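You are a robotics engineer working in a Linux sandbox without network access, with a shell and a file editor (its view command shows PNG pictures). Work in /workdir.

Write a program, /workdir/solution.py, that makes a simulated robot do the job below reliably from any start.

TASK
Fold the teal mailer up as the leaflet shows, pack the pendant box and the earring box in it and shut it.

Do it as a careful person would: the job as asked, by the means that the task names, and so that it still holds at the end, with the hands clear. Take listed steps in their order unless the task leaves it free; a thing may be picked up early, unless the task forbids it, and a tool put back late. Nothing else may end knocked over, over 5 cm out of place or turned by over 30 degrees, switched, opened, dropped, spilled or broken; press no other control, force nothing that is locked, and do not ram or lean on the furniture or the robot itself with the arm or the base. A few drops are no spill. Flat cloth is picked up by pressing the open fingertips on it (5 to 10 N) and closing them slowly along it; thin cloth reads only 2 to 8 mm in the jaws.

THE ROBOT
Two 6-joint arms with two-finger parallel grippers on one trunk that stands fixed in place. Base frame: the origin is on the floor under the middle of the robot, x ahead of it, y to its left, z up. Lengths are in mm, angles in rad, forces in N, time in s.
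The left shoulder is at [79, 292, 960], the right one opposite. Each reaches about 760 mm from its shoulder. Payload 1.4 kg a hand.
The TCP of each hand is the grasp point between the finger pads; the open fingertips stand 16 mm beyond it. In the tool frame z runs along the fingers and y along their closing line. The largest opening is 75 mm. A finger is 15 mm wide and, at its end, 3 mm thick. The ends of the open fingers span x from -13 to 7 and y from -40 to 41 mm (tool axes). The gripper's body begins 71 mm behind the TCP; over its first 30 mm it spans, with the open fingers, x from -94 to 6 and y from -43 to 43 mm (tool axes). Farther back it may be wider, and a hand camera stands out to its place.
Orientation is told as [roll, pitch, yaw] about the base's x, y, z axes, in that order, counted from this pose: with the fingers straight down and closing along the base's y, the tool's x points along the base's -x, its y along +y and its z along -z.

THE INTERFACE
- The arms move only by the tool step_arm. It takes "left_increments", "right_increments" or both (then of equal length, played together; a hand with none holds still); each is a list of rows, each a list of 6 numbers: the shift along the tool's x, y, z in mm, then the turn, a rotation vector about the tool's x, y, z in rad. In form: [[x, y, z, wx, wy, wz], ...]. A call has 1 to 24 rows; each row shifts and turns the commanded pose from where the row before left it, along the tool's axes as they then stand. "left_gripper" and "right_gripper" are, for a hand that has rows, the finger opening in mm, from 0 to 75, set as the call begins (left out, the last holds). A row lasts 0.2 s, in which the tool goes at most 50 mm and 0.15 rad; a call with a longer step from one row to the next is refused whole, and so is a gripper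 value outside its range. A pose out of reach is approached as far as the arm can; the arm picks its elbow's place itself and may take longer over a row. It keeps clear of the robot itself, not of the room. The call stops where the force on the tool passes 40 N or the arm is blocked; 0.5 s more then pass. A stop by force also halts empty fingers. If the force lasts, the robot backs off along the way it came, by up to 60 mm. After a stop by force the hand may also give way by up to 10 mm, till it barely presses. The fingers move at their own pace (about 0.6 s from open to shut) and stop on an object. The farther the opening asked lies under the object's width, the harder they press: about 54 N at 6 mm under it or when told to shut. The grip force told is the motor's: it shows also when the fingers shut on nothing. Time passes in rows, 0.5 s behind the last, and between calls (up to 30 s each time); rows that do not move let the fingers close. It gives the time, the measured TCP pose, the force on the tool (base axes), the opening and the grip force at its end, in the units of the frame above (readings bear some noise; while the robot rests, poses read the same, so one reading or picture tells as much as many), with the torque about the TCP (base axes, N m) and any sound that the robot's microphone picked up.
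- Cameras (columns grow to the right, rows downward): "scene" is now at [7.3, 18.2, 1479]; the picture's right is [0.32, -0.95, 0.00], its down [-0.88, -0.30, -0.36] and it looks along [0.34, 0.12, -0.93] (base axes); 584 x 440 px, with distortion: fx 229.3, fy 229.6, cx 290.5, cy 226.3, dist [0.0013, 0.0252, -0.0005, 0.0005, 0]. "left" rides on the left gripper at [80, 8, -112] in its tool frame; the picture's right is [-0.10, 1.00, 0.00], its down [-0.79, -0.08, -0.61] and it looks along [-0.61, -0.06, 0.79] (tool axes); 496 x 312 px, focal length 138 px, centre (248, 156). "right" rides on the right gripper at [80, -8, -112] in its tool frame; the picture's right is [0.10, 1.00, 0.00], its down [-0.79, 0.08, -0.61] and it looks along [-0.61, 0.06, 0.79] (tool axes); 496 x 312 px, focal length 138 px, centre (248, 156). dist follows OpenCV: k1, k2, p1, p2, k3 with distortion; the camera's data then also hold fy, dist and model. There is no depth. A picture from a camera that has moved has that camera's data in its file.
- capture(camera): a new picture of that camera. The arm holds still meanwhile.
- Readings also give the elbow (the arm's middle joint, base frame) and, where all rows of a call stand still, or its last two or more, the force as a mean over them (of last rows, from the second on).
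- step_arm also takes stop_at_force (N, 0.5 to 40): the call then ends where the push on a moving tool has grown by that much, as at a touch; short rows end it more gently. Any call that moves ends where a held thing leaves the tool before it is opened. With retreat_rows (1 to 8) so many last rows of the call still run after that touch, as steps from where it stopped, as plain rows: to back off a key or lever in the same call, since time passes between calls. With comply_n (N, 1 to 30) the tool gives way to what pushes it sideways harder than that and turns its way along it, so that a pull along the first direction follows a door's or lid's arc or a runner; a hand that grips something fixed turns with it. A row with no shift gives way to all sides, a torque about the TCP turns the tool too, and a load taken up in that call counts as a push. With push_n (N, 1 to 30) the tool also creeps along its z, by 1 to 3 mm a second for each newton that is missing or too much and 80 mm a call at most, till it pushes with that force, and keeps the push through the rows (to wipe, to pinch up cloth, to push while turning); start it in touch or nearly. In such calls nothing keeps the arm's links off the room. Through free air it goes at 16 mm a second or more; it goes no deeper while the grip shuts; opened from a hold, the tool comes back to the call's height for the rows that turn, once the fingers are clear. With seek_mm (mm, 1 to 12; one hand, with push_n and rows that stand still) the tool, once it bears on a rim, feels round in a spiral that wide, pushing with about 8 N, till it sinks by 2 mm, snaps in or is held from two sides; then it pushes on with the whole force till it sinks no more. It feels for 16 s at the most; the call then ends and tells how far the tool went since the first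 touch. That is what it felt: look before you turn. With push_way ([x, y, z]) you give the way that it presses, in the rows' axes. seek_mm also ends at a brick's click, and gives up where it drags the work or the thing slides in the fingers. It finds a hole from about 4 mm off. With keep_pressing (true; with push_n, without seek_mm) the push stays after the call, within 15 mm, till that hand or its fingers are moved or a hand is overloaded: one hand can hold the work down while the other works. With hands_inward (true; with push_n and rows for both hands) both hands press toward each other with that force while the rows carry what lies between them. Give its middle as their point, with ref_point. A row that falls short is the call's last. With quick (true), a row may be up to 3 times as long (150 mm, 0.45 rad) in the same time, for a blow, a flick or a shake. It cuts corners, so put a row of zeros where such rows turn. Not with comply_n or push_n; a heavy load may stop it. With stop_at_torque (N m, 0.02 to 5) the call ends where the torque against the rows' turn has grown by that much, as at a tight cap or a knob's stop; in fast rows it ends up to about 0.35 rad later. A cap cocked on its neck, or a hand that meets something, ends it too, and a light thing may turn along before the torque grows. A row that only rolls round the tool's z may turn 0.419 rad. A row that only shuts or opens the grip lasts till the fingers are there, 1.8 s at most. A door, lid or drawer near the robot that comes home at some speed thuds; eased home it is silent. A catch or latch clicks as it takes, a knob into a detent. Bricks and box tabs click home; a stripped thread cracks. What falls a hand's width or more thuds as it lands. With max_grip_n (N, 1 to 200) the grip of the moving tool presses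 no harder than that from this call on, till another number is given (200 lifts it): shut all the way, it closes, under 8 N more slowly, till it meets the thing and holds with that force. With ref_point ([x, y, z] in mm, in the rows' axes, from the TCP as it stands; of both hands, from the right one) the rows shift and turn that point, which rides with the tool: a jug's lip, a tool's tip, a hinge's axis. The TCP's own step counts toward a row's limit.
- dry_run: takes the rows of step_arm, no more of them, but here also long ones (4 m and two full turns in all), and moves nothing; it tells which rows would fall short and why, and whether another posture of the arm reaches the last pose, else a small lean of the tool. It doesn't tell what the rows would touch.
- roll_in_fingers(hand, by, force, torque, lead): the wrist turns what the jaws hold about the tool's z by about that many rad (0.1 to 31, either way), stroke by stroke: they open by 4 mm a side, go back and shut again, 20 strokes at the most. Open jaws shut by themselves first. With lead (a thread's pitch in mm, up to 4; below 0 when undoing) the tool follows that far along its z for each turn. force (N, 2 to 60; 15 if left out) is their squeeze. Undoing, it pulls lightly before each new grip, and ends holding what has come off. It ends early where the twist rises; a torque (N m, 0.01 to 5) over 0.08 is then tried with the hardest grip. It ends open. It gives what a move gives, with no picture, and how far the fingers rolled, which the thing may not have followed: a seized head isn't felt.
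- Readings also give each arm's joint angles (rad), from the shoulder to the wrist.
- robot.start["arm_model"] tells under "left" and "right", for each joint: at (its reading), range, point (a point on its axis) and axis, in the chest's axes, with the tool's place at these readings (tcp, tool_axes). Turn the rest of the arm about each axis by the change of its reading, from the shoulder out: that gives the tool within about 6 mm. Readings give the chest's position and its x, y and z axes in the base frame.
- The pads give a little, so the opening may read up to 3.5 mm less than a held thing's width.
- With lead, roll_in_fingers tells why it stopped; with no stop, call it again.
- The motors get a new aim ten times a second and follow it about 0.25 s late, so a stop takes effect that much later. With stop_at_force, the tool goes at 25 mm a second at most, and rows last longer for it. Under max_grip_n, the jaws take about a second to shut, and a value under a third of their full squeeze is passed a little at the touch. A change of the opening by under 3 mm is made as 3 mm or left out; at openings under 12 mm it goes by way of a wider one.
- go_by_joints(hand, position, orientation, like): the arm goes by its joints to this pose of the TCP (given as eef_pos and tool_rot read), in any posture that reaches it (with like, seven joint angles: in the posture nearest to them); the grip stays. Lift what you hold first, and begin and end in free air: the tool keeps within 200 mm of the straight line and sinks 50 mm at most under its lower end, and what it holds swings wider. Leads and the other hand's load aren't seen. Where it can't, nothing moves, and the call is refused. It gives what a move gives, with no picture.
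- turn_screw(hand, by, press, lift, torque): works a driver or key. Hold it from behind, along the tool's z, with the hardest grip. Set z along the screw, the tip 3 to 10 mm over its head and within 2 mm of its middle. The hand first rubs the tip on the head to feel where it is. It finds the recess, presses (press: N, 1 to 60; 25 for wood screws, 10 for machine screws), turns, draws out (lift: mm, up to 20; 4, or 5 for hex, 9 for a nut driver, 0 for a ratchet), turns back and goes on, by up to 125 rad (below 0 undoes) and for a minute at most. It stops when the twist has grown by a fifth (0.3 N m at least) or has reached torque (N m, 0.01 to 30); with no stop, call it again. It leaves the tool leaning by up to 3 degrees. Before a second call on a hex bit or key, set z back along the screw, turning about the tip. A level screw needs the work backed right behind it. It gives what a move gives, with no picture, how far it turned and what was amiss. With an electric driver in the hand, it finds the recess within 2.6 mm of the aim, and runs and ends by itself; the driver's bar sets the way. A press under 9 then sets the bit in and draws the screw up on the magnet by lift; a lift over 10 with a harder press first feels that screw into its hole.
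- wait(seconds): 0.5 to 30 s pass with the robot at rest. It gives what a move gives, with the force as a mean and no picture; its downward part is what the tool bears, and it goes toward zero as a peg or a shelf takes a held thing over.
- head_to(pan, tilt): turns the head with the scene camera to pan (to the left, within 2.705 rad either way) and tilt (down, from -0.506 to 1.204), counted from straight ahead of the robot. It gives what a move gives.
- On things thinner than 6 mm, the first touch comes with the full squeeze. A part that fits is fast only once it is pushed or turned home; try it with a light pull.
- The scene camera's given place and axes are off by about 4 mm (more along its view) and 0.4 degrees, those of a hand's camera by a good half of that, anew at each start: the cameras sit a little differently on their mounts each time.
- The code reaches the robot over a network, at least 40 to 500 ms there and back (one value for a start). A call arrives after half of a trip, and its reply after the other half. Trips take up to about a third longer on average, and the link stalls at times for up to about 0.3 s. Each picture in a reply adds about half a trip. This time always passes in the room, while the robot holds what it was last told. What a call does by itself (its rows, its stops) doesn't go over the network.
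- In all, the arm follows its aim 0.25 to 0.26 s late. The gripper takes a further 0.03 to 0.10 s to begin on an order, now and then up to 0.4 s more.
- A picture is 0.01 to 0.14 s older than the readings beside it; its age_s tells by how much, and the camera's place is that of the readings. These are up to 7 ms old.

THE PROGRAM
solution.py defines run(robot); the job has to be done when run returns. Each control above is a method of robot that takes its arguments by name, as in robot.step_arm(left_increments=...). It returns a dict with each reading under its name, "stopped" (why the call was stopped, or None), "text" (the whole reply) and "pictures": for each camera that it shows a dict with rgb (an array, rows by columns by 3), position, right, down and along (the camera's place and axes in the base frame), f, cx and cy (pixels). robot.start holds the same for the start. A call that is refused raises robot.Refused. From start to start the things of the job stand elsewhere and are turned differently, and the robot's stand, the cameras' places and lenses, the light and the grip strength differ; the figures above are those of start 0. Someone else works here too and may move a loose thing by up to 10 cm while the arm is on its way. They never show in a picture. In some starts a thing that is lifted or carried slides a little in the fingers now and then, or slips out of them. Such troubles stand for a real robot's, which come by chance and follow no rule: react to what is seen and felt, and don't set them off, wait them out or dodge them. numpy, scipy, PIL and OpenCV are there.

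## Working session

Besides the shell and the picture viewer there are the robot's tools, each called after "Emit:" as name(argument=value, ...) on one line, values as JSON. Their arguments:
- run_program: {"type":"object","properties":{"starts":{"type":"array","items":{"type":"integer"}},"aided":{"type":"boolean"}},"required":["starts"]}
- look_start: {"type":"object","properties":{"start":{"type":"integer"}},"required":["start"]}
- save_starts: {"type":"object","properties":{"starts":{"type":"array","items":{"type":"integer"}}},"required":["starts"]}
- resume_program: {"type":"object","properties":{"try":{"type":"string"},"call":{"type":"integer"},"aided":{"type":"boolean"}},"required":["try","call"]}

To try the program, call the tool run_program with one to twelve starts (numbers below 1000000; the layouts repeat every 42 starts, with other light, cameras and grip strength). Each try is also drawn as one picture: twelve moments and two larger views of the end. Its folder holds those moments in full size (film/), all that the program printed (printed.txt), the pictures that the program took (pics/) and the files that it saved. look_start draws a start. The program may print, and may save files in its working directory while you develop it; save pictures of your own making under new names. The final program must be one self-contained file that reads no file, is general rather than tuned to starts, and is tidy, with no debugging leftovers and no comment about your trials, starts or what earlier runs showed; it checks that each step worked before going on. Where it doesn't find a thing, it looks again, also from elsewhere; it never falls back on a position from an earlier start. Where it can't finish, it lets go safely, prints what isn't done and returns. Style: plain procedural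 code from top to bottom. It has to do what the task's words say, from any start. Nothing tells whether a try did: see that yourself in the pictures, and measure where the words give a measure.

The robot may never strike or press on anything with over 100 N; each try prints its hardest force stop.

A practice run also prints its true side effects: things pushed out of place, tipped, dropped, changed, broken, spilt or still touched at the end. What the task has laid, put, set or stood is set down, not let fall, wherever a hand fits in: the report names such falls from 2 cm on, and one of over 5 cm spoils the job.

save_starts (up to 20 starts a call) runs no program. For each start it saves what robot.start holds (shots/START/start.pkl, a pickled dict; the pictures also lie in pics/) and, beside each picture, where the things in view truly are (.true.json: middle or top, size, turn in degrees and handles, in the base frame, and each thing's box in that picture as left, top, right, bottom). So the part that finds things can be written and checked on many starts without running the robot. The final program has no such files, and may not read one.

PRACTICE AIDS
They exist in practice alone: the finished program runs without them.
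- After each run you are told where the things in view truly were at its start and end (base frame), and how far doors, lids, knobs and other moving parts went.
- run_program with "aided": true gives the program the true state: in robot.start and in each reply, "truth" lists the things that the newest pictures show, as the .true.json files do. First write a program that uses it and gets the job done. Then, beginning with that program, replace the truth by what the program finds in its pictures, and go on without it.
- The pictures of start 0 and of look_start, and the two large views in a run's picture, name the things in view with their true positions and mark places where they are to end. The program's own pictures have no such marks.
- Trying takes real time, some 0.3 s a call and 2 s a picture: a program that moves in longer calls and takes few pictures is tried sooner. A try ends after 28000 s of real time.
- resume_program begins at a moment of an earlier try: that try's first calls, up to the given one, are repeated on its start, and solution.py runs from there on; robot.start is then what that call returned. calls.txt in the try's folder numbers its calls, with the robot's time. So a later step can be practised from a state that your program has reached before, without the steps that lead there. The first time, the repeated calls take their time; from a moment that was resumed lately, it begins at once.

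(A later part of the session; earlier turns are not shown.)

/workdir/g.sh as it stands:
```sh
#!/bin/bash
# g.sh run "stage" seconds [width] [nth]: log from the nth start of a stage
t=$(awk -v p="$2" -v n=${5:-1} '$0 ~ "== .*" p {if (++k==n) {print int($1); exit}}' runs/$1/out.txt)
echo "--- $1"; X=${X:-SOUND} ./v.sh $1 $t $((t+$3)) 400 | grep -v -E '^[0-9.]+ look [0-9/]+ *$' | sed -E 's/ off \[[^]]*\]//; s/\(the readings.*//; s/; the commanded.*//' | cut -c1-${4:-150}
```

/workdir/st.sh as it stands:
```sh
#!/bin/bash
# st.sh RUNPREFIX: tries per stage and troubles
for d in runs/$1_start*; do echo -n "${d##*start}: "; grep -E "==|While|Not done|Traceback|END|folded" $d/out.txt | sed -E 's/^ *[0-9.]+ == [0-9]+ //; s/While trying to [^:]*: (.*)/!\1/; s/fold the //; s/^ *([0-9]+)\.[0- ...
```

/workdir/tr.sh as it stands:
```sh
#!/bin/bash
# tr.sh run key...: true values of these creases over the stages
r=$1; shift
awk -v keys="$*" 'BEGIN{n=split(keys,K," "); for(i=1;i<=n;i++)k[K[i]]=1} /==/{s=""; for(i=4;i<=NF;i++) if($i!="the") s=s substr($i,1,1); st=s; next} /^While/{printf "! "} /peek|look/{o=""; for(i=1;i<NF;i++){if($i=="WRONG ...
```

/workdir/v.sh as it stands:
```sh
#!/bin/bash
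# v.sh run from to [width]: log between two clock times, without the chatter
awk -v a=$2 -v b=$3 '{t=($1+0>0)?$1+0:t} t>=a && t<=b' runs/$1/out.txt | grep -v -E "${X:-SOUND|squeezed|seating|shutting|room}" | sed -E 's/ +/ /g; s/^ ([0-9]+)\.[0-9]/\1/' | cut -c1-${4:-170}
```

```bash
cd /workdir; cat motion.py model.py
```

```text
from model import *


# ---------------------------------------------------------------- moving

STIFFNESS = np.array([400, 400, 400, 10, 10, 10.0])
FRICTION = np.array([0.12, 0.22, 0.22, 0.55, 0.7, 0.55])  # degrees by which a moving joint trails its aim
RANDOM = np.random.default_rng(0)


class Trouble(Exception):
    """A step that could not be done."""


def note(reply):
    S['reply'] = reply
    S['clicked'] = S.get('clicked') or 'heard: click' in reply['text']
    S['q'] = {hand: inverse(hand, reading(reply, hand)) for hand in HANDS}
    return reply


def where(hand):
    return tip_pose(hand, S['q'][hand])


def sag(hand, q, load):
    """How far the soft joints have to be aimed past q for the hand to exert a load: force (N) and torque (N mm)."""
    J = jacobian(hand, q, apply(forward(hand, q), [0, 0, TIP]))
    return np.degrees(J @ load / 1000 / STIFFNESS)


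def bearing(T, point, force):
    """The load of a force that acts at a point of the hand."""
    return np.r_[force, np.cross(T[:3, :3] @ point, force)]


def drive(paths, speed=40, rest=0, grip=None, **options):
    """Play joint paths, one for each hand in paths, at so many mm a row."""
    paths = {hand: np.vstack([S['aim'][hand], path]) for hand, path in paths.items()}
    count = max(len(path) for path in paths.values())
    paths = {hand: path[np.minimum(np.arange(count), len(path) - 1)] for hand, path in paths.items()}
    fine = np.linspace(0, count - 1, 12 * (count - 1) + 1)
    need = np.zeros(len(fine) - 1)
    speed = np.interp(fine[1:], np.arange(1, count), np.resize(speed, count - 1))

    def at(path, t):
        return np.stack([np.interp(t, np.arange(count), path[:, j]) for j in range(6)], 1)

    for hand, path in paths.items():
        q = at(path, fine)
        T = forward(hand, q)
        step = inv(T[:-1]) @ T[1:]
        spin = Rotation.from_matrix(step[:, :3, :3]).magnitude()
        need = np.max([need, np.linalg.norm(step[:, :3, 3], axis=1) / speed, spin / np.minimum(0.115, speed / 150),
                       np.abs(np.diff(q, axis=0)).max(1) / 10], 0)
    clock = np.r_[0, np.cumsum(need + 1e-6)]
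    t = np.interp(np.linspace(0, clock[-1], int(clock[-1]) + 2), clock, fine)
    t = np.r_[t, [count - 1] * rest]
    aims = {hand: at(path, t) for hand, path in paths.items()}
    for hand in paths if grip is not None else ():
        options[hand + '_gripper'] = S['opening'][hand] = float(grip)
    sent = {hand: [S['sent'][hand]] for hand in paths}
    for hand, q in aims.items():
        for aim, step in zip(q[1:], np.diff(q, axis=0)):
            S['trail'][hand] = np.clip(S['trail'][hand] + 3 * step, -FRICTION, FRICTION)
            sent[hand].append(aim + S['trail'][hand] + S['bias'][hand])
    for first in range(0, len(t) - 1, 24):
        for hand, q in sent.items():
            T = forward(hand, np.array(q[first:first + 25]))
            options[hand + '_increments'] = [untwist(step).tolist() for step in inv(T[:-1]) @ T[1:]]
            S['aim'][hand], S['sent'][hand] = aims[hand][first:first + 25][-1], q[first:first + 25][-1]
        reply = note(S['robot'].step_arm(**options))
        short = re.search(r'(?:as far as the arm can:|stopped in) row (\d+)', reply['text'])
        if reply['stopped'] or short:
            row = first + (int(short[1]) if short else 1)
            rest = {hand: aims[hand][min(row, len(t) - 1):] if hand in aims else S['aim'][hand] for hand in HANDS}
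            for hand in HANDS if reply['stopped'] else aims:
                S['lost'].add(hand)
                S['aim'][hand] = S['sent'][hand] = S['q'][hand] if reply['stopped'] else sent[hand][row - 1]
            debug('stopped:', reply['stopped'], [l for l in reply['text'].split('\n') if 'reach' in l], reply['left_force'], reply['right_force'])
            if 'held thing' in str(reply['stopped']) and not S['load']:
                return drive(rest, speed.min())
            S['goal'].update({hand: (where(hand), np.zeros(6)) for hand in HANDS})
            raise Trouble('a hand met something' if reply['stopped'] else 'a pose was out of reach')


def recall(hand):
    """After a stop, tell a hand in free air anew where it is."""
    if hand in S['lost']:
        T = forward(hand, S['q'][hand])
        S['aim'][hand] = S['sent'][hand] = S['q'][hand]
        S['goal'][hand] = where(hand), np.zeros(6)
        note(S['robot'].go_by_joints(hand=hand, position=T[:3, 3].tolist(),
                                     orientation=Rotation.from_matrix((T @ DOWN)[:3, :3]).as_euler('xyz').tolist()))
        S['lost'].remove(hand)


def between(A, B, count):
    spin = untwist(inv(A) @ B)[3:]
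    return np.array([pose(A @ twist([0, 0, 0, *spin * t]), A[:3, 3] + t * (B - A)[:3, 3]) for t in np.linspace(0, 1, count + 1)[1:]])


def aim_along(hand, poses, forces=None):
    """Joint aims that take the fingertips straight through these poses, pressing with these forces."""
    poses = np.reshape(poses, (-1, 4, 4))
    loads = np.zeros((len(poses), 6))
    if forces is not None:
        loads[:, :np.shape(forces)[-1]] = forces
    last, last_force = S['goal'][hand]
    path = []
    for T, force in zip(poses, loads):
        for k, P in enumerate(between(last, T, 4)):
            q = joints_for(hand, P)
            path.append(np.clip(q + sag(hand, q, last_force + (force - last_force) * (k + 1) / 4), LOW + [1, 1, -12, 1, 1, 1], HIGH - 1))
        last, last_force = T, force
    S['goal'][hand] = last, last_force


def move(hand, poses, forces=None, **options):
    drive({hand: aim_along(hand, poses, forces)}, **options)


def settle(hand, goal, within=1.5, tries=2, **options):
    """Go to a pose in free air and learn what the joints fall short by."""
    move(hand, goal, speed=20, **options)
    for _ in range(tries):
        if np.linalg.norm((goal - where(hand))[:3, 3]) > within:
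            S['bias'][hand] = np.clip(S['bias'][hand] + 0.6 * (S['aim'][hand] - S['q'][hand]), -2 * FRICTION - 0.2, 2 * FRICTION + 0.2)
            move(hand, goal)


def route(hand, goal, opening):
    """A joint path to goal that keeps clear of everything: two trees are grown from its ends till they meet."""
    ends = np.clip([joints_for(hand, S['goal'][hand][0]), goal], LOW + 1, HIGH - 1)
    tips = tip_pose(hand, ends)

    def free(q):
        return np.minimum(room(hand, q[:, None], opening), arm_gap(hand, q, S['q'][other(hand)]))

    def line(a, b):
        return np.linspace(a, b, int(np.abs(b - a).max() / 1.5) + 3)[1:]

    def reach(a, b):
        """The part of the straight way from a to b that is clear, and whether that is all of it."""
        path = line(a, b)
        for first in range(0, len(path), 12):
            q = path[first:first + 12]
            gone = np.linalg.norm(tip_pose(hand, q)[:, None, :3, 3] - tips[:, :3, 3], axis=2)
            clear = free(q) > np.minimum((start_room - 2 + 0.15 * gone).min(1), 22)
            if not clear.all():
                return path[:max(first + clear.argmin() - 1, 0)], False
        return path, True

    def branch(tree, node):
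        return branch(tree, tree[node][1]) + [tree[node][0]] if node else [tree[0][0]]

    start_room = free(ends)
    if start_room[1] < -8:
        raise Trouble('no room for the %s hand at its goal' % hand)
    trees = [[(q, 0)] for q in ends]
    for attempt in range(1200):
        side = attempt % 2
        tree, far = trees[side], trees[1 - side]
        node = RANDOM.integers(len(tree))
        if attempt < 2:
            target = tree[0][0]
        elif RANDOM.random() < 0.7:
            T = tip_pose(hand, tree[node][0])
            target = joints_for(hand, shift(*RANDOM.normal([0, 0, 50], 45)) @ T @ shift(0, 0, -RANDOM.uniform(0, 80)))
        else:
            target = tree[node][0] + RANDOM.normal(0, 25, 6)
        grown = reach(tree[node][0], np.clip(target, LOW, HIGH))[0]
        if len(grown):
            tree.append((grown[-1], node))
            nearest = np.argmin([np.abs(q - grown[-1]).max() for q, _ in far])
            if reach(grown[-1], far[nearest][0])[1]:
                way = branch(tree, len(tree) - 1) + branch(far, nearest)[::-1]
                way = way[::-1] if side else way
                break
    else:
        raise Trouble('no free way for the %s hand' % hand)
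    path = np.vstack([way[0]] + [line(a, b) for a, b in zip(way, way[1:])])
    for _ in range(40 * (attempt > 1)):
        i, j = sorted(RANDOM.integers(len(path), size=2))
        if j > i + 4 and reach(path[i], path[j])[1]:
            path = np.vstack([path[:i + 1], line(path[i], path[j]), path[j + 1:]])
    return path


def travel(hand, goal, grip=None):
    opening = S['opening'][hand] if grip is None else grip
    recall(hand)
    S['x'][ARM[hand] + 15:ARM[hand] + 21] = 0
    path = route(hand, joints_for(hand, goal), opening)
    S['goal'][hand] = goal, np.zeros(6)
    drive({hand: path}, speed=np.clip(0.7 * room(hand, path[:, None], opening), 10, 40), grip=grip)


def stance(yaw, toward=0.0, lean=0.0):
    """A hand pointing down, its back toward yaw, its wrist leaning by lean toward that direction."""
    return turn(2, toward) @ turn(1, lean) @ turn(2, np.subtract(yaw, toward)) @ DOWN


def stances(count, lean=60):
    return stance(RANDOM.uniform(-180, 180, count), RANDOM.uniform(-180, 180, count), lean * np.sqrt(RANDOM.uniform(0, 1, count)))


def rate(hand, paths, opening, shapes=None, cost=0.0, beside=None, touching=NAMES, smooth=True):
    """Marks for candidate paths (N, K, 4, 4): free room in mm, less their cost. beside holds the other arm's joints meanwhile."""
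    q = joints_for(hand, paths)
    inside = np.minimum(q - LOW, HIGH - q).min((1, 2))
    cost = cost + smooth * np.maximum(np.abs(np.diff(q, axis=1)).max((1, 2), initial=0) - 60, 0) + 0.15 * np.maximum(56 - q[..., 2].min(1), 0)
    low = np.minimum(apply(paths, [[-87, -35, -98], [-87, 35, -98], [92, 0, -132]])[..., 2].min((1, 2)) - TABLE - 25, 0)
    good = np.argsort(0.2 * cost - np.minimum(2.5 * inside, 8) - low)[:450]
    parts = np.array_split(good, len(good) // 40 + 1)
    free = np.concatenate([room(hand, q[part], opening, shapes, touching) for part in parts])
    marks = np.full(len(paths), -9999.0)
    marks[good] = np.minimum(free, 14) + 0.03 * np.minimum(inside[good], 25) - cost[good] + 2 * np.minimum(free - 5, 0)
    if beside is not None:
        gap = np.concatenate([arm_gap(hand, q[part], beside).min(-1) for part in parts])
        marks[good] += 0.2 * np.minimum(gap - 35, 0) + 2 * np.minimum(gap - 12, 0)
    return marks


def search(low, high, judge, count=1500, rounds=8, seed=None):
    """The best figures between low and high, and their mark: good ones that differ are varied in the next round."""
    width = np.subtract(high, low) + 1e-9
    figures = RANDOM.uniform(low, high, (count, len(low)))
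    if seed is not None:
        figures[0] = seed
    for k in range(rounds):
        marks = judge(figures)
        best = []
        for n in np.argsort(-marks):
            if len(best) < 14 and all(np.abs((figures[n] - figures[best]) / width).max(1) > 0.3 * max(1 - 1.6 * k / rounds, 0)):
                best.append(n)
        parents = figures[np.resize(best, 140)]
        spread = 0.1 * 0.15 ** (k / rounds) * width * (RANDOM.random(parents.shape) < 0.6)
        figures, mark = np.clip(np.vstack([figures[best], parents + RANDOM.normal(0, 1, spread.shape) * spread]), low, high), marks[best[0]]
    return figures[0], mark
from kin import *


# ---------------------------------------------------------------- the mailer
# Mailer frame: origin on the table under the middle of the base, x to the right, y toward the lid.

def blank():
    """Each panel: parent, a point of its crease, its outward direction and its outline, all as it lies flat."""
    def both(half):
        return half + [(-x, y) for x, y in half[::-1]]

    panels = {
        'base': (None, (0, 0), 0, both([(93.3, -51.5), (93.3, 51.5)])),
        'front wall': ('base', (0, -51.5), -90, both([(90, -114), (90, -51.5)])),
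        'back wall': ('base', (0, 51.5), 90, both([(90, 51.5), (90, 114.4)])),
        'lid': ('back wall', (0, 114.4), 90, both([(82, 114.4), (82, 214)])),
        'tuck flap': ('lid', (0, 214), 90, both([(77, 214), (77, 252), (72, 265), (59, 270)]))}
    ear = [(90, 54), (137, 54), (137, 97.5), (112, 112), (90, 112)]
    for side, s in (('left ', -1), ('right ', 1)):
        for name, parent, point, outline in (
                ('front ear', 'front wall', (90, -83), [(x, -y) for x, y in ear[::-1]]),
                ('back ear', 'back wall', (90, 83), ear),
                ('outer wall', 'base', (93.3, 0), [(93.3, -52), (156.3, -52), (156.3, 52), (93.3, 52)]),
                ('wall top', side + 'outer wall', (156.3, 0), [(156.3, -48.5), (163.3, -48.5), (163.3, 48.5), (156.3, 48.5)]),
                ('inner wall', side + 'wall top', (163.3, 0), [(163.3, -48.5), (224, -45.5), (224, 45.5), (163.3, 48.5)]),
                ('lid wing', 'lid', (82, 165), [(82, 115.5), (100, 122), (120, 138), (136, 159), (136, 186), (82, 205)])):
            panels[side + name] = (parent, (s * point[0], point[1]), 90 - 90 * s, [(s * x, y) for x, y in outline[::s]])
    return panels


BLANK = blank()
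NAMES = list(BLANK)
INDEX = {name: i for i, name in enumerate(NAMES)}
PARENT = [INDEX.get(BLANK[name][0], -1) for name in NAMES]
FLAT = np.array([shift(*BLANK[name][1]) @ turn(2, BLANK[name][2]) for name in NAMES])
OUTLINE = [apply(inv(FLAT[i]), [(x, y, 0) for x, y in BLANK[name][3]])[:, :2] for i, name in enumerate(NAMES)]
CARD = 1.5


def borders(outline):
    """The lines round a convex outline as (nx, ny, c), positive outside, padded to eight."""
    d = unit(np.roll(outline, -1, 0) - outline)
    n = np.c_[d[:, 1], -d[:, 0]]
    return np.resize(np.c_[n, -(n * outline).sum(1)], (8, 3))


BORDER = np.array([borders(outline) for outline in OUTLINE])

# The estimate S['x']: the mailer's place, its creases, how it is raised off the table,
# for each arm the joints' offsets, a shift, the camera's seat and the joints' passing play, and the scene camera's seat.
SLOT = {name: i for i, name in enumerate(['x', 'y', 'yaw'] + NAMES[1:] + ['lift', 'tilt', 'roll'])}
ARM = {'left': 22, 'right': 43, 'scene': 64}
SIZE = 70


def angle(name):
    return S['x'][SLOT[name]]


def shape(changes=None):
    """The mailer as estimated, with some figures changed; lists of figures give a run of shapes."""
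    values = np.broadcast_arrays(0, *(changes or {}).values())
    x = S['x'][:22] + np.zeros(values[0].shape + (1,))
    for name, value in zip(changes or {}, values[1:]):
        x[..., SLOT[name]] = value
    return x


def mailer(x=None):
    x = S['x'] if x is None else x
    return shift(x[..., 0], x[..., 1], TABLE) @ turn(2, x[..., 2])


def panels(x):
    """Frames of all panels: x outward from the crease, y along it, z the way it folds."""
    x = np.asarray(x)
    lift, tilt, roll = np.moveaxis(x[..., 19:22], -1, 0)
    frames = [mailer(x) @ shift(0, 51.5, CARD + lift) @ turn(0, -tilt) @ turn(1, roll) @ shift(0, -51.5)]
    for i in range(1, len(NAMES)):
        frames.append(frames[PARENT[i]] @ inv(FLAT[PARENT[i]]) @ FLAT[i] @ turn(1, -x[..., 2 + i]))
    return np.stack(frames, -3)


def panel(name, x=None):
    return panels(shape() if x is None else x)[..., INDEX[name], :, :]


def depth_in(name, points):
    """How far points of a panel's plane lie inside its outline."""
    return -(points[..., :2] @ BORDER[INDEX[name], :, :2].T + BORDER[INDEX[name], :, 2]).max(-1)


def inland(points):
    """How far points lie inside the table's front edge."""
    return points[..., :2] @ S['edge'][:2] - S['edge'][2]


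RIM = [np.vstack([np.linspace(a, b, int(np.linalg.norm(b - a) / 18) + 1, endpoint=False) for a, b in zip(outline, np.roll(outline, -1, 0))])
       for outline in OUTLINE]


def box_distance(points, frame, half):
    d = np.abs(apply(inv(frame), points.reshape(-1, 3))) - half
    return (np.linalg.norm(np.maximum(d, 0), axis=1) + np.minimum(d.max(1), 0)).reshape(points.shape[:-1])


def plate_distance(points):
    return np.hypot(np.maximum(points[..., 0] - 172, 0), np.maximum(np.abs(points[..., 2] - 865) - 42, 0))


def card_points(frames):
    return np.concatenate([apply(frames[..., i, :, :], np.c_[rim, 0 * rim[:, 0]]) for i, rim in enumerate(RIM)], -2)


def card_room(shapes):
    """Free room round the mailer in each of these shapes; its base has to stay on the table."""
    points = card_points(panels(shapes))
    free = np.minimum(plate_distance(points).min(-1), inland(points[..., :len(RIM[0]), :]).min(-1))
    for frame, half in S['things'].values():
        gaps = box_distance(points, frame, half)
        free = np.minimum(free, gaps.min(-1) + np.clip(gaps, -2, 0).sum(-1))
    return free


def card_distance(frames, points):
    """Distance of points (..., K, n, 3) from each panel of the K shapes: (..., K, panel, n)."""
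    local = apply(inv(frames).astype(np.float32), points[..., None, :, :]).astype(np.float32)
    outside = (local[..., :2] @ np.swapaxes(BORDER[..., :2], 1, 2).astype(np.float32) + BORDER[:, None, :, 2].astype(np.float32)).max(-1)
    return np.hypot(np.maximum(outside, 0), local[..., 2]) - CARD


# ---------------------------------------------------------------- shapes of the robot
# Hand poses below are those of the fingertips' end, with the tool's axes.

TIP = 16.0
ARM_BALLS = np.array([
    [1, 0, 0, 264, 50], [2, 0, 0, 60, 40], [2, -18, 0, 118, 36], [2, -40, 0, 182, 38], [2, -60, 0, 245, 42],
    [2, -60, 16, 250, 42], [2, -60, -16, 250, 42], [3, 0, 0, 74, 34], [3, -38, 0, 74, 40], [3, 20, 0, 74, 40],
    [3, -35, 0, 35, 38], [4, 0, 0, 0, 34], [4, 0, 0, 35, 32]])


def hand_balls(opening):
    """Balls (x, y, z, radius) that fill the hand."""
    balls = []
    for h, width, count in ((1.5, 12, 3), (7, 17, 3), (13, 22, 3), (20, 28, 3), (28, 34, 3), (38, 41, 3), (50, 50, 3), (62, 60, 3), (74, 80, 4)):
        r = 1.25 + 0.115 * h
        for x in np.linspace(6 - r, 6 - width + r, count):
            balls += [(x, s * (opening / 2 + r), -h, r) for s in (-1, 1)]
    balls += [(x, y, -98, 15) for x in (-8, -32, -56, -80) for y in (-29, 0, 29)]
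    return np.array(balls + [(-44, 0, -130, 32), (10, 0, -135, 12), (45, 0, -138, 12), (92, 0, -132, 24)])


def calibrated(hand, q, x=None):
    """True link frames for joint readings q."""
    c = (S['x'] if x is None else x)[..., ARM[hand]:]
    return shift(*c[..., 6:9].T)[..., None, :, :] @ links(hand, q + c[..., :6] + c[..., 15:21])


def tip_pose(hand, q):
    return calibrated(hand, q)[..., 5, :, :] @ shift(0, 0, TIP)


def joints_for(hand, T):
    c = S['x'][ARM[hand]:]
    return inverse(hand, shift(*-c[6:9]) @ T @ shift(0, 0, -TIP)) - c[:6] - c[15:21]


def body(hand, q, opening, frames=calibrated):
    """Centres (..., n, 3) and radii of the balls of arm and hand, and how far each lies behind the fingertips."""
    F = frames(hand, q)
    G = F[..., ARM_BALLS[:, 0], :, :]
    arm = (G[..., :3, :3] @ ARM_BALLS[:, 1:4, None])[..., 0] + G[..., :3, 3]
    balls = np.vstack([hand_balls(opening), *S['load'].get(hand, [])])
    centres = np.concatenate([arm, apply(F[..., 5, :, :] @ shift(0, 0, TIP), balls[:, :3])], -2)
    return centres, np.r_[ARM_BALLS[:, 4], balls[:, 3]], np.r_[np.full(len(ARM_BALLS), 200), -balls[:, 2]]


def room(hand, q, opening, shapes=None, touching=()):
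    """Least free room (mm) along joint paths (..., K, 6); the fingertips may be nearer to the panels that they are to touch."""
    centres, radii, behind = body(hand, q, opening)
    near = np.maximum(0, 16 - 0.3 * behind) * bool(touching)
    slack = 0.3 * near - radii
    free = centres[..., 2] - TABLE + near - radii
    frames = panels(np.atleast_2d(shape() if shapes is None else shapes))
    free = np.minimum(free, (card_distance(frames, centres) + 0.7 * np.outer([name in touching for name in NAMES], near)).min(-2) + slack)
    for frame, half in S['things'].values():
        free = np.minimum(free, box_distance(centres, frame, half) + slack)
    free = np.minimum(free, np.where(np.arange(len(radii)) > 3, plate_distance(centres) - radii - 12, 99))
    limits = 2.5 * np.minimum(q - LOW, HIGH - q).min(-1)
    return np.minimum(free.min(-1), limits).min(-1)


def arm_gap(hand, q, other_q):
    """Free room between the two arms, less a margin for the robot's own guard."""
    def coarse(hand, q):
        centres, radii, behind = body(hand, q, S['opening'][hand], links)
        keep = (behind > 70) | (np.arange(len(behind)) % 5 == 0)
        return centres[..., keep, :], radii[keep]

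    (a, ra), (b, rb) = coarse(hand, q), coarse(other(hand), other_q)
    d = (a * a).sum(-1)[..., :, None] + (b * b).sum(-1)[..., None, :] - 2 * a @ np.swapaxes(b, -1, -2)
    return (np.sqrt(np.maximum(d, 0)) - ra[:, None] - rb).min((-1, -2)) - 25


def other(hand):
    return 'left' if hand == 'right' else 'right'
```

```bash
cd /workdir; cat pack.py | sed -n 1,60p >/dev/null; ./st.sh 084 400; echo; for s in 85 111; do ./tr.sh 084_start$s bw | cut -c1-600; done; ./g.sh 084_start85 "fold the back wall" 200 150 3 | grep -E "stamp|got|push|peek|look|==" | head -50
```

```text
101: fmab sb*2 riw liw llw fw*3 bw*2 fllw st*2 lbe lfe rbe rfe !no_free_way_for rfe rlw*2 !a_pose_was_out_ rlw rrw*2 fb pb !a_hand_met_some pb*2 tf llw rlw sl Tmifpas thc END1789
107: fmab sb riw liw llw*2 fw*3 bw*3 fllw st*2 lbe lfe rbe rfe rlw*2 rrw*2 fb pb*3 tf llw rlw sl Tmifpas thc END1596
109: fmab sb !row_1_steps_far sb*2 riw liw llw fw*4 bw*2 fllw st*2 lbe*2 lfe rbe*2 rfe rlw*3 rrw*2 fb pb*2 tf NOTDONE thc END1840
111: fmab sb*3 riw liw llw fw*4 !a_hand_met_some fw*2 bw*2 fllw st*2 lbe lfe rbe rfe rlw*4 !a_hand_met_some rlw !a_hand_met_some rlw*5 NOTDONE thc END1722
116: fmab sb*2 riw liw llw fw*3 bw*2 fllw !no_room_for_lef fllw st*2 lbe*2 lfe rbe rfe rlw*2 rrw*2 fb pb*2 tf llw rlw sl Tmifpas thc END1850
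121: fmab sb*3 riw liw llw fw*3 !a_hand_met_some fw bw*3 fllw st*3 lbe lfe rbe rfe rlw*2 rrw*7 NOTDONE thc END1856
123: fmab sb*2 riw liw llw*2 fw*3 bw*2 fllw st*2 lbe*2 lfe rbe rfe rlw*2 rrw*2 fb pb*3 !pendant_box_was pb*3 tf llw rlw sl*2 Tmifpas thc END1624
85: fmab sb*2 riw*2 liw*2 llw fw*5 bw*3 fllw st*2 lbe lfe rbe rfe rlw*10 NOTDONE thc END1654
86: fmab sb*2 riw liw llw fw*5 bw*2 !a_hand_met_some bw fllw st*2 lbe !mailer_has_been lbe lfe rbe rfe rlw*2 rrw*2 fb pb*2 tf llw rlw sl Tmifpas thc END1867
92: fmab sb*2 riw liw llw fw*4 bw*3 fllw st*2 lbe*4 lfe rbe*2 rfe rlw*2 rrw frlw !hands_cannot_ge frlw !hands_cannot_ge frlw !hands_cannot_ge !a_hand_met_some rrw frlw !hands_cannot_ge frlw !hands_cannot_ge frlw !hands_cannot_ge !a_hand_met_some rrw frlw !hands_cannot_ge frlw !hands_cannot_ge frlw NOTDONE thc END1833
95: fmab sb*2 riw liw llw fw*3 bw*3 !a_hand_met_some bw fllw st*2 lbe lfe rbe rfe rlw*2 rrw*2 fb pb*2 tf llw rlw sl Tmifpas thc END1721
98: fmab !no_room_for_rig fmab !no_room_for_rig fmab !no_room_for_rig NOTDONE !a_pose_was_out_*2 thc !no_room_for_rig thc !no_room_for_rig END130

[fbw] bw^92 bw=44 bw^142 bw^144 bw=84 [fllw] bw^81 bw=84 [stwr] bw=74 [flbe] bw=70 bw^67 bw=65 [frbe] bw^71 [rlw] bw^93 bw=85 bw^82 bw^93 bw=84 bw^81 bw^92 bw=84 bw^83 bw^93 bw=84 bw^81 bw^93 bw=84 bw^80 bw^92 bw=84 bw^78 bw^93 bw=84 bw^81 bw^93 bw=84 bw^81 bw^93 bw=84 bw^81 [thc] bw=80 
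! [ffw] bw=2 bw=-0 [fbw] bw^94 bw=45 bw^142 bw^144 bw=84 [flbe] bw=73 bw^70 [frbe] bw=68 [rlw] bw^93 bw=84 bw^82 bw^93 bw=84 bw^82 bw^93 bw=84 ! bw^93 bw=84 ! bw^93 bw=84 bw^81 bw^90 bw=84 bw^82 bw=80 bw^93 bw=84 bw^82 bw^93 bw=84 bw^81 bw^93 bw=85 [thc] bw=85 
523 look 213/244 bw 44 l 1 WRONG riw 18(10)
523 == 340 fold the back wall
534 look 174/212 rwt -2 riw 13 WRONG riw 18(13)
548 look 99/139 rwt 1 WRONG rwt -3(1) riw 18(13)
548 push left (-28 108 46|y56 l83>152) (-28 55 62|y51 l68>156) (-28 12 23|y13 l46>-157)
561 stamp 8 (-28 24 26|y12 l47>-153) [4.7, -0.2, 8.4]
564 stamp 17 (-38 24 19|y12 l44>-151) [9.0, -1.4, 10.7]
 peek bw 142 lbe -11 rbe -11
566 stamp 25 (-46 23 13|y13 l42>-150) [11.0, -1.5, 16.2]
 peek bw 144 lbe -17 rbe -17
566 got (-28 106 44|y57 l83>151)(-29 54 61|y50 l68>156)(-20 22 32|y12 l48>-155) [11.0, -1.5, 16.2]
576 look 203/249 bw 84 lbe -6 rbe -6 WRONG rwt -3(1) riw 18(13)
576 == 373 flatten the left lid wing
585 look 119/154 WRONG rwt -3(1) riw 18(13)
598 got (-107 77 122|y-25 l68>150) (-108 77 120|y-26 l67>149) [-2.4, -1.7, 0.6] 2.7 12.7
 peek bw 81 l 4 llw -28
602 look 200/252 bw 84 l -0 llw -3 WRONG rwt -3(2) riw 18(13)
602 == 389 slide the tray within reach
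617 look 133/178 WRONG rwt -3(1) riw 19(13)
631 look 118/156 WRONG rwt -3(1) riw 19(13)
639 look 179/221 at 414,41,741,-67 t0 WRONG rwt -4(1) riw 18(13)
642 look 165/217 bw 74 lbe -8 at 424,43,741,-77 t0 WRONG bw 79(74) rwt -3(1) riw 18(13)
648 == 427 slide the tray within reach
648 == 427 fold the left back ear
663 look 263/299 bw 70 lbe -6 WRONG bw 76(70) l -6(-0) rwt -3(1) riw 18(13)
679 look 128/162 WRONG l -5(-0) liw 23(18)
679 push left (-123 68 15|y101 l43>149) (-106 27 27|y140 l39>-166) (-61 38 23|y143 l45>-149)
688 got (-121 70 17|y101 l43>150)(-107 25 27|y139 l39>-166)(-63 41 25|y143 l44>-148) [-2.7, 0.7, 2.3]
 peek bw 67 lbe 154
692 look 317/363 bw 65 lbe 85 WRONG bw 70(65) l -6(-0) liw 22(18)
692 == 454 fold the left front ear
707 look 239/270 WRONG bw 70(65) liw 22(18)
```

```bash
cd /workdir; for s in 85 86 92 95 101 107 109 111 116 121 123; do echo "--$s"; awk '/== .*fold the back wall/{on=1} /== .*flatten/{on=0} on' runs/084_start$s/out.txt | grep -E "push left|stamp|peek|stopped|pin " | tail -n +2 | sed -E 's/^ *[0-9.]* +//; s/ +/ /g; s/push left .* \(([^)]*)\)$/P(\1)/; s/stamp //; s/, /,/g; s/lbe//; s/rbe [-0-9]*//; s/peek//' | tr '\n' ';' | sed -E 's/.*bw 9[0-9][^;]*;//' | cut -c1-520; echo; done
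```

```text
--85
plan left lid work 6 pin 7;pin right (145 3 -2|y-10 l27>-7) [-3.7,-1.5,24.8] dz -3.2 roll -1.0;P(-28 12 23|y13 l46>-157);8 (-28 24 26|y12 l47>-153) [4.7,-0.2,8.4];17 (-38 24 19|y12 l44>-151) [9.0,-1.4,10.7]; bw 142  -11 ;25 (-46 23 13|y13 l42>-150) [11.0,-1.5,16.2]; bw 144  -17 ;

--86
plan left lid work -4 pin 6;pin right (136 -22 1|y14 l27>16) [-4.5,-2.7,26.0] dz -2.5 roll -0.7;P(-61 13 21|y111 l26>-143);stopped: stopped in row 15 (left hand): the force on the tool passed its limit at 45 N (the readings are from after the stop); the commanded pose is now the measured one [] [0.4,-0.1,3.2] [0.5,-0.1,4.3];plan left lid work 13 pin 8;pin right (123 -23 0|y39 l1>-165) [-0.8,-2.7,10.7] dz -2.5 roll -0.5;pin left (-16 17 2|y-5 l15>176) [-1.6,1.9,11.8] dz -1.8 roll 0.0;plan left lid work 11 pin 9;pin 

--92
plan left lid work 0 pin 7;pin right (138 -11 0|y0 l29>2) [-4.5,-4.2,25.4] dz -3.0 roll -0.8;P(-62 9 22|y93 l29>171); bw 144  -13 ;P(-16 7 23|y25 l47>141); fw 85 bw 147 l 2  -20 llw 17 ;

--95
plan left lid work 4 pin 9;pin right (139 -8 -1|y-2 l30>1) [-3.3,-0.5,24.2] dz -2.8 roll -0.6;P(-15 6 23|y69 l38>149); fw 92 bw 144 l 4  -12 llw 15 ;P(-16 10 23|y34 l33>-169);stopped: stopped in row 8 (left hand): the force on the tool passed its limit at 41 N (the readings are from after the stop); the commanded pose is now the measured one [] [1.9,0.7,0.2] [-0.6,1.6,2.8];plan left lid work 15 pin 7;pin right (142 -20 1|y-2 l25>1) [-1.2,-0.2,22.2] dz -1.8 roll -1.3;P(-16 8 22|y85 l10>-177); fw 80 bw 148 l 2  -24 ;

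--101
plan left lid work -5 pin 8;plan left lid work -4 pin 8;plan left lid work -12 pin 8;plan left lid work -1 pin 8;plan left lid work -8 pin 8;plan left lid work -4 pin 8;pin right (140 -19 1|y4 l29>5) [-3.0,0.1,22.6] dz -0.9 roll -0.5;P(-62 8 22|y60 l35>150);8 (-50 8 33|y61 l39>152) [0.7,1.0,16.9];17 (-53 9 29|y61 l38>152) [-0.2,-2.9,21.1]; fw 84 bw 150 l -4  -32 llw 15 ;25 (-54 8 23|y61 l36>152) [-3.1,-7.0,22.7]; fw 80 bw 155 l -11  -52 llw 11 ; l -13  -57 llw 10 ;

--107
plan left lid work 5 pin 7;pin right (137 2 -1|y-10 l29>-8) [-3.5,-0.3,24.8] dz -4.2 roll -1.0;P(-33 14 23|y69 l48>-161);8 (-41 37 20|y69 l47>-153) [5.7,2.6,6.6];17 (-61 31 2|y70 l41>-150) [7.0,3.5,10.6]; bw 118 at 414,39,741,-56 t0;25 (-64 31 -1|y70 l41>-150) [10.4,0.6,16.9];P(-15 7 23|y74 l35>178); fw 79 bw 146 l 7  -18 llw 14 ;

--109
plan left lid work 6 pin 6;pin right (143 -1 -1|y-8 l27>-7) [-1.3,0.6,26.5] dz -3.9 roll -0.1;P(-28 13 20|y33 l52>109);8 (-27 12 30|y35 l54>110) [2.7,0.5,13.9];17 (-27 13 24|y35 l53>110) [1.0,0.4,21.1]; fw 87 bw 149 l -4  -30 llw 17 ;25 (-27 14 19|y34 l52>111) [-0.6,0.9,28.1]; fw 81 bw 154 l -9  -46 llw 14 ; l -10  -50 ;

--111
plan left lid work -1 pin 8;pin right (138 -19 -0|y6 l27>8) [-2.6,-0.6,23.7] dz -3.2 roll -1.1;P(-62 11 23|y20 l35>-158);8 (-57 23 30|y20 l38>-155) [3.5,-0.2,6.1];17 (-65 21 25|y21 l36>-153) [7.3,-1.5,9.6]; bw 142  -12 ;25 (-70 21 21|y21 l35>-152) [8.9,-1.8,12.4]; bw 144  -17 ;

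--116
plan left lid work 5 pin -3;pin right (79 -5 1|y-4 l34>-1) [-3.0,-0.6,24.9] dz -0.9 roll -1.5;P(-73 44 112|y101 l77>150); bw 100 l 6 llw 22  at 326,114,742,-56 t0;plan left lid work 1 pin 8;pin right (143 -20 0|y9 l26>12) [-3.9,-1.6,23.5] dz -1.6 roll -1.4;P(-62 9 21|y95 l38>114);8 (-58 4 30|y96 l41>115) [1.2,1.7,16.1];17 (-56 10 23|y95 l39>117) [-0.8,0.4,23.6]; fw 88 bw 149 l -4  -28 llw 17  at 324,114,741,-55 t0;25 (-55 16 16|y94 l37>118) [-1.0,1.6,31.9]; fw 84 bw 150  -35 ;  -36 ;

--121
plan left lid work 1 pin 6;pin right (134 14 1|y166 l1>66) [2.7,1.3,12.4] dz -1.9 roll 0.5;pin left (-125 16 1|y140 l2>44) [-2.0,-0.5,15.0] dz -2.3 roll 1.1;plan left lid work 0 pin 5;pin right (141 -2 -1|y-1 l28>3) [-4.1,-2.9,24.9] dz -2.8 roll -1.7;P(-62 12 20|y66 l23>157); bw 144  -13 ;P(-16 8 21|y95 l34>156);8 (-14 2 29|y96 l37>153) [0.1,5.1,16.9];17 (-16 2 24|y96 l35>153) [-1.4,-0.3,18.9]; fw 65 bw 155 l -1  -50 llw 15 ;25 (-19 5 15|y95 l33>154) [-0.8,-4.8,18.9]; fw 58 bw 161 l -8  -74 llw 12 ;

--123
plan left lid work -4 pin 7;pin right (144 -17 -1|y2 l25>5) [-0.8,0.1,23.7] dz -2.8 roll -1.3;P(-62 8 21|y64 l40>131);8 (-58 13 26|y64 l41>134) [1.3,2.7,16.3];17 (-59 12 22|y63 l40>133) [4.1,1.6,23.6]; fw 84 bw 150 l -3  -30 llw 19 ;25 (-60 12 18|y63 l39>133) [-2.0,-0.6,27.1]; fw 79 bw 153 l -7  -43 ; llw 18;
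```

```bash
cd /workdir; for s in 92 95 107 121 86 101 109 116 123; do echo "--$s"; awk '/== .*fold the back wall/{on=1} /== .*flatten/{on=0} on' runs/084_start$s/out.txt | grep -E " got |look.*bw" | tail -n +2| sed -E 's/^ *[0-9.]* +//; s/ +/ /g; s/got .*\)\(([^)]*)\) /G(\1)/; s/, /,/g; s/look [0-9/]*//; s/rbe [-0-9]*//; s/(r|l)(iw|wt|lw) [-0-9()]*//g; s/off \[[^]]*\]//; s/ +/ /g' | tr '\n' ';' | cut -c1-420; echo; done; python3 tmp/stamp.py 2>&1 | head -5; cat tmp/stamp.py | head -30
```

```text
--92
 bw 47 l 1 WRONG ; bw 45 at 334,118,742,-67 t0 WRONG ;G(-48 6 37|y94 l35>169)[1.7,11.8,23.7]; bw 80 lbe -9 WRONG ;G(-19 -1 39|y30 l50>140)[5.8,12.3,21.4]; fw 79 bw 86 l 1 lbe -13 WRONG fw 86(79) ;

--95
 bw 47 l 1 WRONG ;G(-16 1 40|y71 l41>146)[3.8,15.1,21.6]; bw 80 l 1 lbe -9 WRONG ; fw 82 bw 103 at 358,37,742,-47 t0 WRONG ; bw 84 at 340,17,741,-39 t0 WRONG ; bw 81 ;G(-18 0 33|y85 l10>165)[-0.4,10.8,32.4]; bw 88 l -0 lbe -21 WRONG tf -7(0) ;

--107
 bw 47 l 1 WRONG rfe -22(-26) ;G(-28 28 31|y68 l50>-158)[10.4,0.6,16.9]; bw 77 at 408,35,742,-54 t0 WRONG ;G(-19 -1 38|y74 l36>171)[-4.8,20.0,31.0]; fw 76 bw 86 l 1 lbe -14 WRONG lbe -7(-14) ;

--121
 bw 48 l 1 ; bw 46 at 374,85,741,-71 t0 WRONG ;G(-62 7 34|y67 l25>154)[3.8,11.2,27.3]; bw 81 WRONG lbe -0(-11);G(-13 4 34|y96 l37>155)[-0.8,-4.8,18.9]; bw 98 l 0 lbe -40 WRONG lbe -0(-40) ;

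--86
 bw 44 l 1 WRONG ; bw 89 at 302,57,741,-61 t0 WRONG ; bw 71 at 294,55,741,-56 t0 ; bw 64 at 336,66,741,-56 t0 ; bw 61 at 396,78,741,-65 t0 WRONG l -4(-0) ;G(-18 4 38|y24 l55>129)[-5.6,-0.3,26.9]; bw 95 l -6 lbe -38 ;

--101
 bw 42 l 1 ;G(-47 9 38|y61 l40>153)[-3.1,-7.0,22.7]; bw 94 l -4 lbe -33 WRONG lbe 0(-33);

--109
 bw 47 l 1 WRONG fw 94(90);G(-27 12 34|y35 l55>110)[-0.6,0.9,28.1]; bw 94 l -4 lbe -32 WRONG ;

--116
 bw 50 l 1 WRONG ;G(-58 4 35|y96 l41>115)[-1.0,1.6,31.9]; bw 90 l 0 lbe -21 WRONG lbe 12(-21) ;

--123
 bw 43 l 0 low 0 row 1 at 423,61,741,-68 t0 ;G(-57 13 31|y64 l41>134)[-2.0,-0.6,27.1]; bw 92 l -1 lbe -29 at 419,64,742,-67 t0 WRONG ;

14 f 160 tip [59.8 54.2  1.7] axis [-2.4 -6.9  6.8] F [ -3.4  -5.3 -13.2] ears [-72, -72]
14 b 153 tip [72.3 60.8  4.1] axis [-4.3 -4.7  7.7] F [  0.6  -3.4 -18.6] ears [-44, -44]
17 f 161 tip [58.4 33.1  1.5] axis [-2.4 -7.8  5.7] F [  1.7  -3.3 -16.1] ears [-78, -78]
17 b 147 tip [47.4 45.   0.6] axis [ 1.6 -8.4  5.1] F [  2.5  -7.  -20. ] ears [-23, -23]
43 f 147 tip [35.7 52.3 -1.3] axis [-3.8 -5.8  7.2] F [ -0.1  -2.9 -19.1] ears [-27, -27]
import sys; sys.path.insert(0,'/workdir')
from off import *
for s in (14,17,43,69,81,47,71,8,53,32,23):
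    L=pickle.load(open(f'/workdir/runs/083_start{s}/log.pkl','rb')); done=set()
    for e in L:
        if e['tag']!='pic' or not e['truth']: continue
        v={x['name'][12:]:x.get('now') for x in e['truth'] if x['name'].startswith('teal mailer ')}
        for w,h in (('front wall','right'),('back wall','left')):
            if v.get(w,0)>125 and (w,round(e['r']['clock'])) not in done:
                done.add((w,round(e['r']['clock'])))
                S['x']=e['x'].copy(); S['x'][SLOT[w]]=v[w]; T=tip_pose(h,e['q'][h]); F=panel(w); loc=inv(F)@T
                f=np.array(e['r'][h+'_force'])@F[:3,:3]
                print(s,w[0],'%.0f'%v[w],'tip',loc[:3,3],'axis',loc[:3,2].round(2)*10,'F',f,'ears',[round(v.get(k+w[:-4]+'ear',99)) for k in('left ','right ')])
```

```bash
cd /workdir; for s in 85 86 92 95 101 107 109 111 116 121 123; do echo -n "--$s "; awk '/== .*fold the front wall/{on=1} /== .*back wall/{on=0} on' runs/084_start$s/out.txt | grep -E "push right|stamp|stopped|look.* fw [0-9]|peek| got |lever " | sed -E 's/^ *[0-9.]* +//; s/ +/ /g; s/push right .* \(([^)]*)\)$/P(\1)/; s/stamp ([0-9]*) \(([^|]*)\|[^)]*\) \[.*, (.*)\]/\1:(\2)\3/; s/got .*\)\(([^|]*)\|[^)]*\) \[.*, (.*)\]/G(\1)\2/; s/look [0-9/]* .*fw ([0-9]+).*/=\1/; s/peek.* fw ([0-9]+).*/^\1/; s/peek.*//; s/stopped.*row ([0-9]*).*at ([0-9]*) N.*/STOP\1@\2/; s/^lever.*/L/; s/plan lever.*//; s/[|]y[-0-9]*//' | tr '\n' ' ' | sed -E 's/ +/ /g' | cut -c1-470; echo; done
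```

```text
--85  L L =15 L =21 P(54 -7 25 l42>-11) 8:(57 -33 19)7.0 17:(77 -50 2)2.4 ^111 23:(79 -52 0)9.7 G(51 -15 31)9.7 =76 P(44 -7 24 l45>-34) 8:(40 -12 26)13.3 17:(46 -27 13)14.9 ^155 23:(49 -35 7)18.3 ^158 G(37 -12 30)18.3 =93 

--86  L L L =14 P(49 -6 22 l13>-69) 8:(69 -74 10)5.9 17:(71 -75 4)3.4 ^6 23:(72 -76 0)5.7 ^3 G(67 -75 13)5.7 =16 P(48 -5 22 l41>-93) 8:(46 -6 22)11.4 17:(48 -15 11)14.4 ^159 23:(48 -20 7)19.8 ^160 G(45 -6 29)19.8 =95 

--92  L =11 L =22 P(59 -7 26 l45>7) 8:(58 -24 27)12.7 17:(64 -33 19)12.2 ^142 23:(81 -51 6)10.3 ^124 G(58 -24 31)10.3 =82 P(42 -7 25 l47>-29) G(43 -17 27)28.3 ^151 =90 

--95  L =9 =9 L =18 P(49 -6 24 l37>-30) 8:(46 -7 28)14.5 17:(52 -11 20)13.2 ^157 23:(55 -17 16)15.0 G(46 -8 32)15.0 =94 

--101  L =6 L =23 P(46 -6 24 l41>-45) 8:(48 -11 22)12.2 17:(51 -19 15)12.9 ^158 23:(54 -24 11)17.0 G(45 -12 28)17.0 =94 

--107  L =11 L =24 P(46 -6 23 l50>-102) 8:(40 -10 20)15.0 17:(40 -16 14)17.7 ^151 23:(42 -27 4)20.0 ^152 G(40 -8 25)20.0 =91 

--109  L =10 =9 L =26 P(56 -6 24 l37>-9) 8:(56 -25 24)9.2 17:(59 -32 17)13.0 ^142 23:(63 -36 13)15.8 G(53 -19 29)15.8 =84 P(42 -8 24 l48>-46) 8:(43 -6 23)10.1 17:(47 -14 16)14.6 ^160 23:(48 -16 13)19.6 G(41 -5 28)19.6 =96 

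--111  L =12 =11 L =22 P(49 -6 23 l51>-98) 8:(56 -25 2)4.0 17:(56 -32 -4)15.2 ^57 23:(55 -34 -6)14.8 G(55 -19 10)14.8 =30 P(42 -6 24 l64>-58) STOP7@40 =34 =31 =29 =27 P(55 -6 25 l41>-19) 8:(51 -14 27)15.9 17:(59 -36 14)15.7 ^144 23:(73 -56 1)11.7 ^111 G(51 -15 31)11.7 =83 P(50 -7 23 l50>-74) 8:(51 -7 24)10.6 17:(53 -18 13)17.5 ^160 23:(53 -27 6)20.5 G(47 -6 29)20.5 =96 

--116  L =16 P(59 -6 24 l42>-0) 8:(62 -23 25)9.0 17:(67 -31 17)11.8 ^142 23:(75 -38 11)13.9 ^140 G(56 -11 34)13.9 =82 P(40 -7 24 l47>-20) 8:(39 -10 26)12.6 17:(44 -15 18)15.8 ^160 23:(46 -21 14)19.3 G(38 -10 33)19.3 =96 

--121  L =20 P(58 -6 25 l40>-13) 8:(61 -34 19)8.0 17:(78 -52 4)2.8 ^117 23:(81 -54 2)9.6 G(54 -18 29)9.6 =76 P(50 -9 24 l51>-47) STOP5@44 =88 =81 P(42 -7 24 l45>-18) 8:(43 -32 18)7.5 17:(59 -56 2)8.2 ^121 23:(60 -56 1)13.4 G(36 -9 33)13.4 =83 

--123  L =12 =11 L =22 P(43 -6 24 l51>-55) 8:(42 -9 23)15.3 17:(44 -17 15)16.2 ^154 23:(48 -26 8)18.2 ^158 G(40 -8 28)18.2 =93 
```

```bash
cd /workdir; for s in 111 121; do n=$(grep -n "stopped" runs/084_start$s/out.txt | head -1 | cut -d: -f1); sed -n "$((n-7)),$((n+4))p" runs/084_start$s/out.txt | sed -E 's/ +/ /g; s/\(the readings.*one//' | cut -c1-190; echo; grep -n -B1 -A3 "force on the tool passed" runs/084_start$s/texts.txt | head -3 | cut -c1-200; done; ./g.sh 084_start121 "roll the right wall" 130 170 | head -40
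```

```text
 339.8 stamp 23 (55 -34 -6|y-5 l43>-100) [8.8, 6.6, 14.8]
 339.8 got (49 -111 7|y-2 l33>-74)(54 -74 43|y8 l46>-87)(55 -19 10|y-6 l48>-100) [8.8, 6.6, 14.8]
 347.3 look 255/318 fw 30 WRONG lwt -3(1)
 347.3 == 224 fold the front wall
 347.3 plan right front wall work 12, same pin
 364.6 look 111/138 WRONG lwt -3(1)
 364.6 push right (42 -106 21|y-163 l53>-61) (42 -61 51|y-164 l58>-52) (42 -6 24|y-165 l64>-58)
 373.7 stopped: stopped in row 7 (right hand): the force on the tool passed its limit at 40 N  [] [1.6, 2.6, 5.1] [-1.0, -1.4, -0.6]
While trying to fold the front wall: a hand met something.
 376.7 look 236/308 fw 34 at 481,72,745,-31 t1 WRONG lwt -3(1)
 392.7 look 265/323 fw 31 bw 2 row 4 riw 14 at 526,62,753,-22 t6 WRONG lwt -4(1)
 392.7 == 247 fold the front wall

3548-stops so far: 1, the hardest at 40 N
3549:stopped in row 7 (right hand): the force on the tool passed its limit at 40 N (the readings are from after the stop); the commanded pose is now the measured one
3550-## 235 step_arm {'right_increments': 4} 
 peek fw 117 lfe -2 rfe -2
 407.6 stamp 23 (81 -54 2|y153 l32>-0) [-4.8, 2.0, 9.6]
 407.6 got (57 -113 8|y172 l46>-21)(60 -63 49|y177 l44>-32)(54 -18 29|y156 l41>-9) [-4.8, 2.0, 9.6]
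 414.8 look 261/293 fw 76 at 366,88,741,-67 t0 
 414.8 == 231 fold the front wall
 414.8 plan right front wall work 14, same pin
 422.8 push right (50 -68 47|y165 l49>-41) (50 -37 47|y166 l41>-29) (50 -9 24|y169 l51>-47)
 430.1 stopped: stopped in row 5 (right hand): the force on the tool passed its limit at 44 N  [] [1.7, 1.3, 3.5] [-3.1, -4.5, 5.9]
While trying to fold the front wall: a hand met something.
 433.5 look 312/343 fw 88 lfe -12 rfe -12 at 379,91,741,-63 t0 
 444.6 look 208/230 fw 81 at 391,93,742,-59 t0 
 444.6 == 250 fold the front wall

3632-stops so far: 1, the hardest at 44 N
3633:stopped in row 5 (right hand): the force on the tool passed its limit at 44 N (the readings are from after the stop); the commanded pose is now the measured one
3634-## 239 step_arm {'right_increments': 4} 
--- 084_start121
1439.6 look 195/282 fw 88 at 392,106,742,-82 t0 
1439.6 == 789 roll the right wall
1448.4 look 251/298 WRONG tf 5(0)
1448.4 plan right right outer wall work 8 pin 15
1472.9 clamp left (-64 -51 34|y1 l1>-107) [-2.3, 1.3, 0.2] 2.3 52.1
1479.8 push right (176 8 6|y80 l61>-20) (148 8 44|y77 l53>-39) (96 8 52|y78 l62>-23)
1491.0 got (178 5 5|y79 l61>-19)(146 6 47|y77 l55>-38)(97 10 53|y78 l62>-24) [-1.6, -1.8, 2.2]
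 peek rfe 89 row 87 riw 18 at 394,109,742,-81 t0
1496.8 look 173/217 rfe 87 row 45 
1496.8 == 820 roll the right wall
1496.8 plan right right inner wall work -141, same pin
1496.8 plan right right inner wall work -139 pin 10
1496.8 plan right right inner wall work -6 pin 10
1521.1 clamp left (-35 -52 43|y-0 l45>-178) [-0.2, -1.0, -0.6] 2.7 52.8
1524.3 bite right [ 1. 24.9 0. -0.3 38.1] [60. 60. 60. 60. 56. 53. 48. 37. 26. 10.5]
 peek rfe 90 rbe 90 row 90 rwt 15 riw 42
 peek l -1 rwt 29 riw 133 at 397,113,741,-80 t0
1543.5 squeezed 8.7 20.4 (88 1 13|y91 l25>-88) [-0.2, 0.2, -0.6]
 peek rwt 58 riw 122
1547.3 seating 7 15 11.8 17.5 (89 -6 9|y91 l24>-104) [2.7, -2.5, 16.6]
 peek l -3 rwt 61 riw 118
1550.3 seating -3 8 9.9 6.8 (91 -10 4|y90 l23>-83) [2.9, 5.0, 6.8]
 peek l -1 at 395,111,741,-81 t0
1553.6 seating 10 22 14.1 24.9 (88 -10 5|y91 l23>-111) [1.1, -11.3, 13.3]
 peek l -4
1556.0 stopped: stopped in row 5 (right hand): the held thing left the tool
1559.4 seating -4 7 9.9 9.9 (92 -11 4|y90 l22>-82) [3.3, 6.0, 7.9]
 peek l -1
1563.1 seating 13 30 16.7 32.1 (88 -11 5|y91 l23>-117) [1.4, -13.1, 17.4]
 peek l -5 at 395,113,741,-81 t0
1566.9 seating -4 6 9.9 9.2 (92 -12 3|y90 l22>-81) [2.1, 6.0, 9.4]
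 peek l -1 at 394,111,742,-81 t0
```

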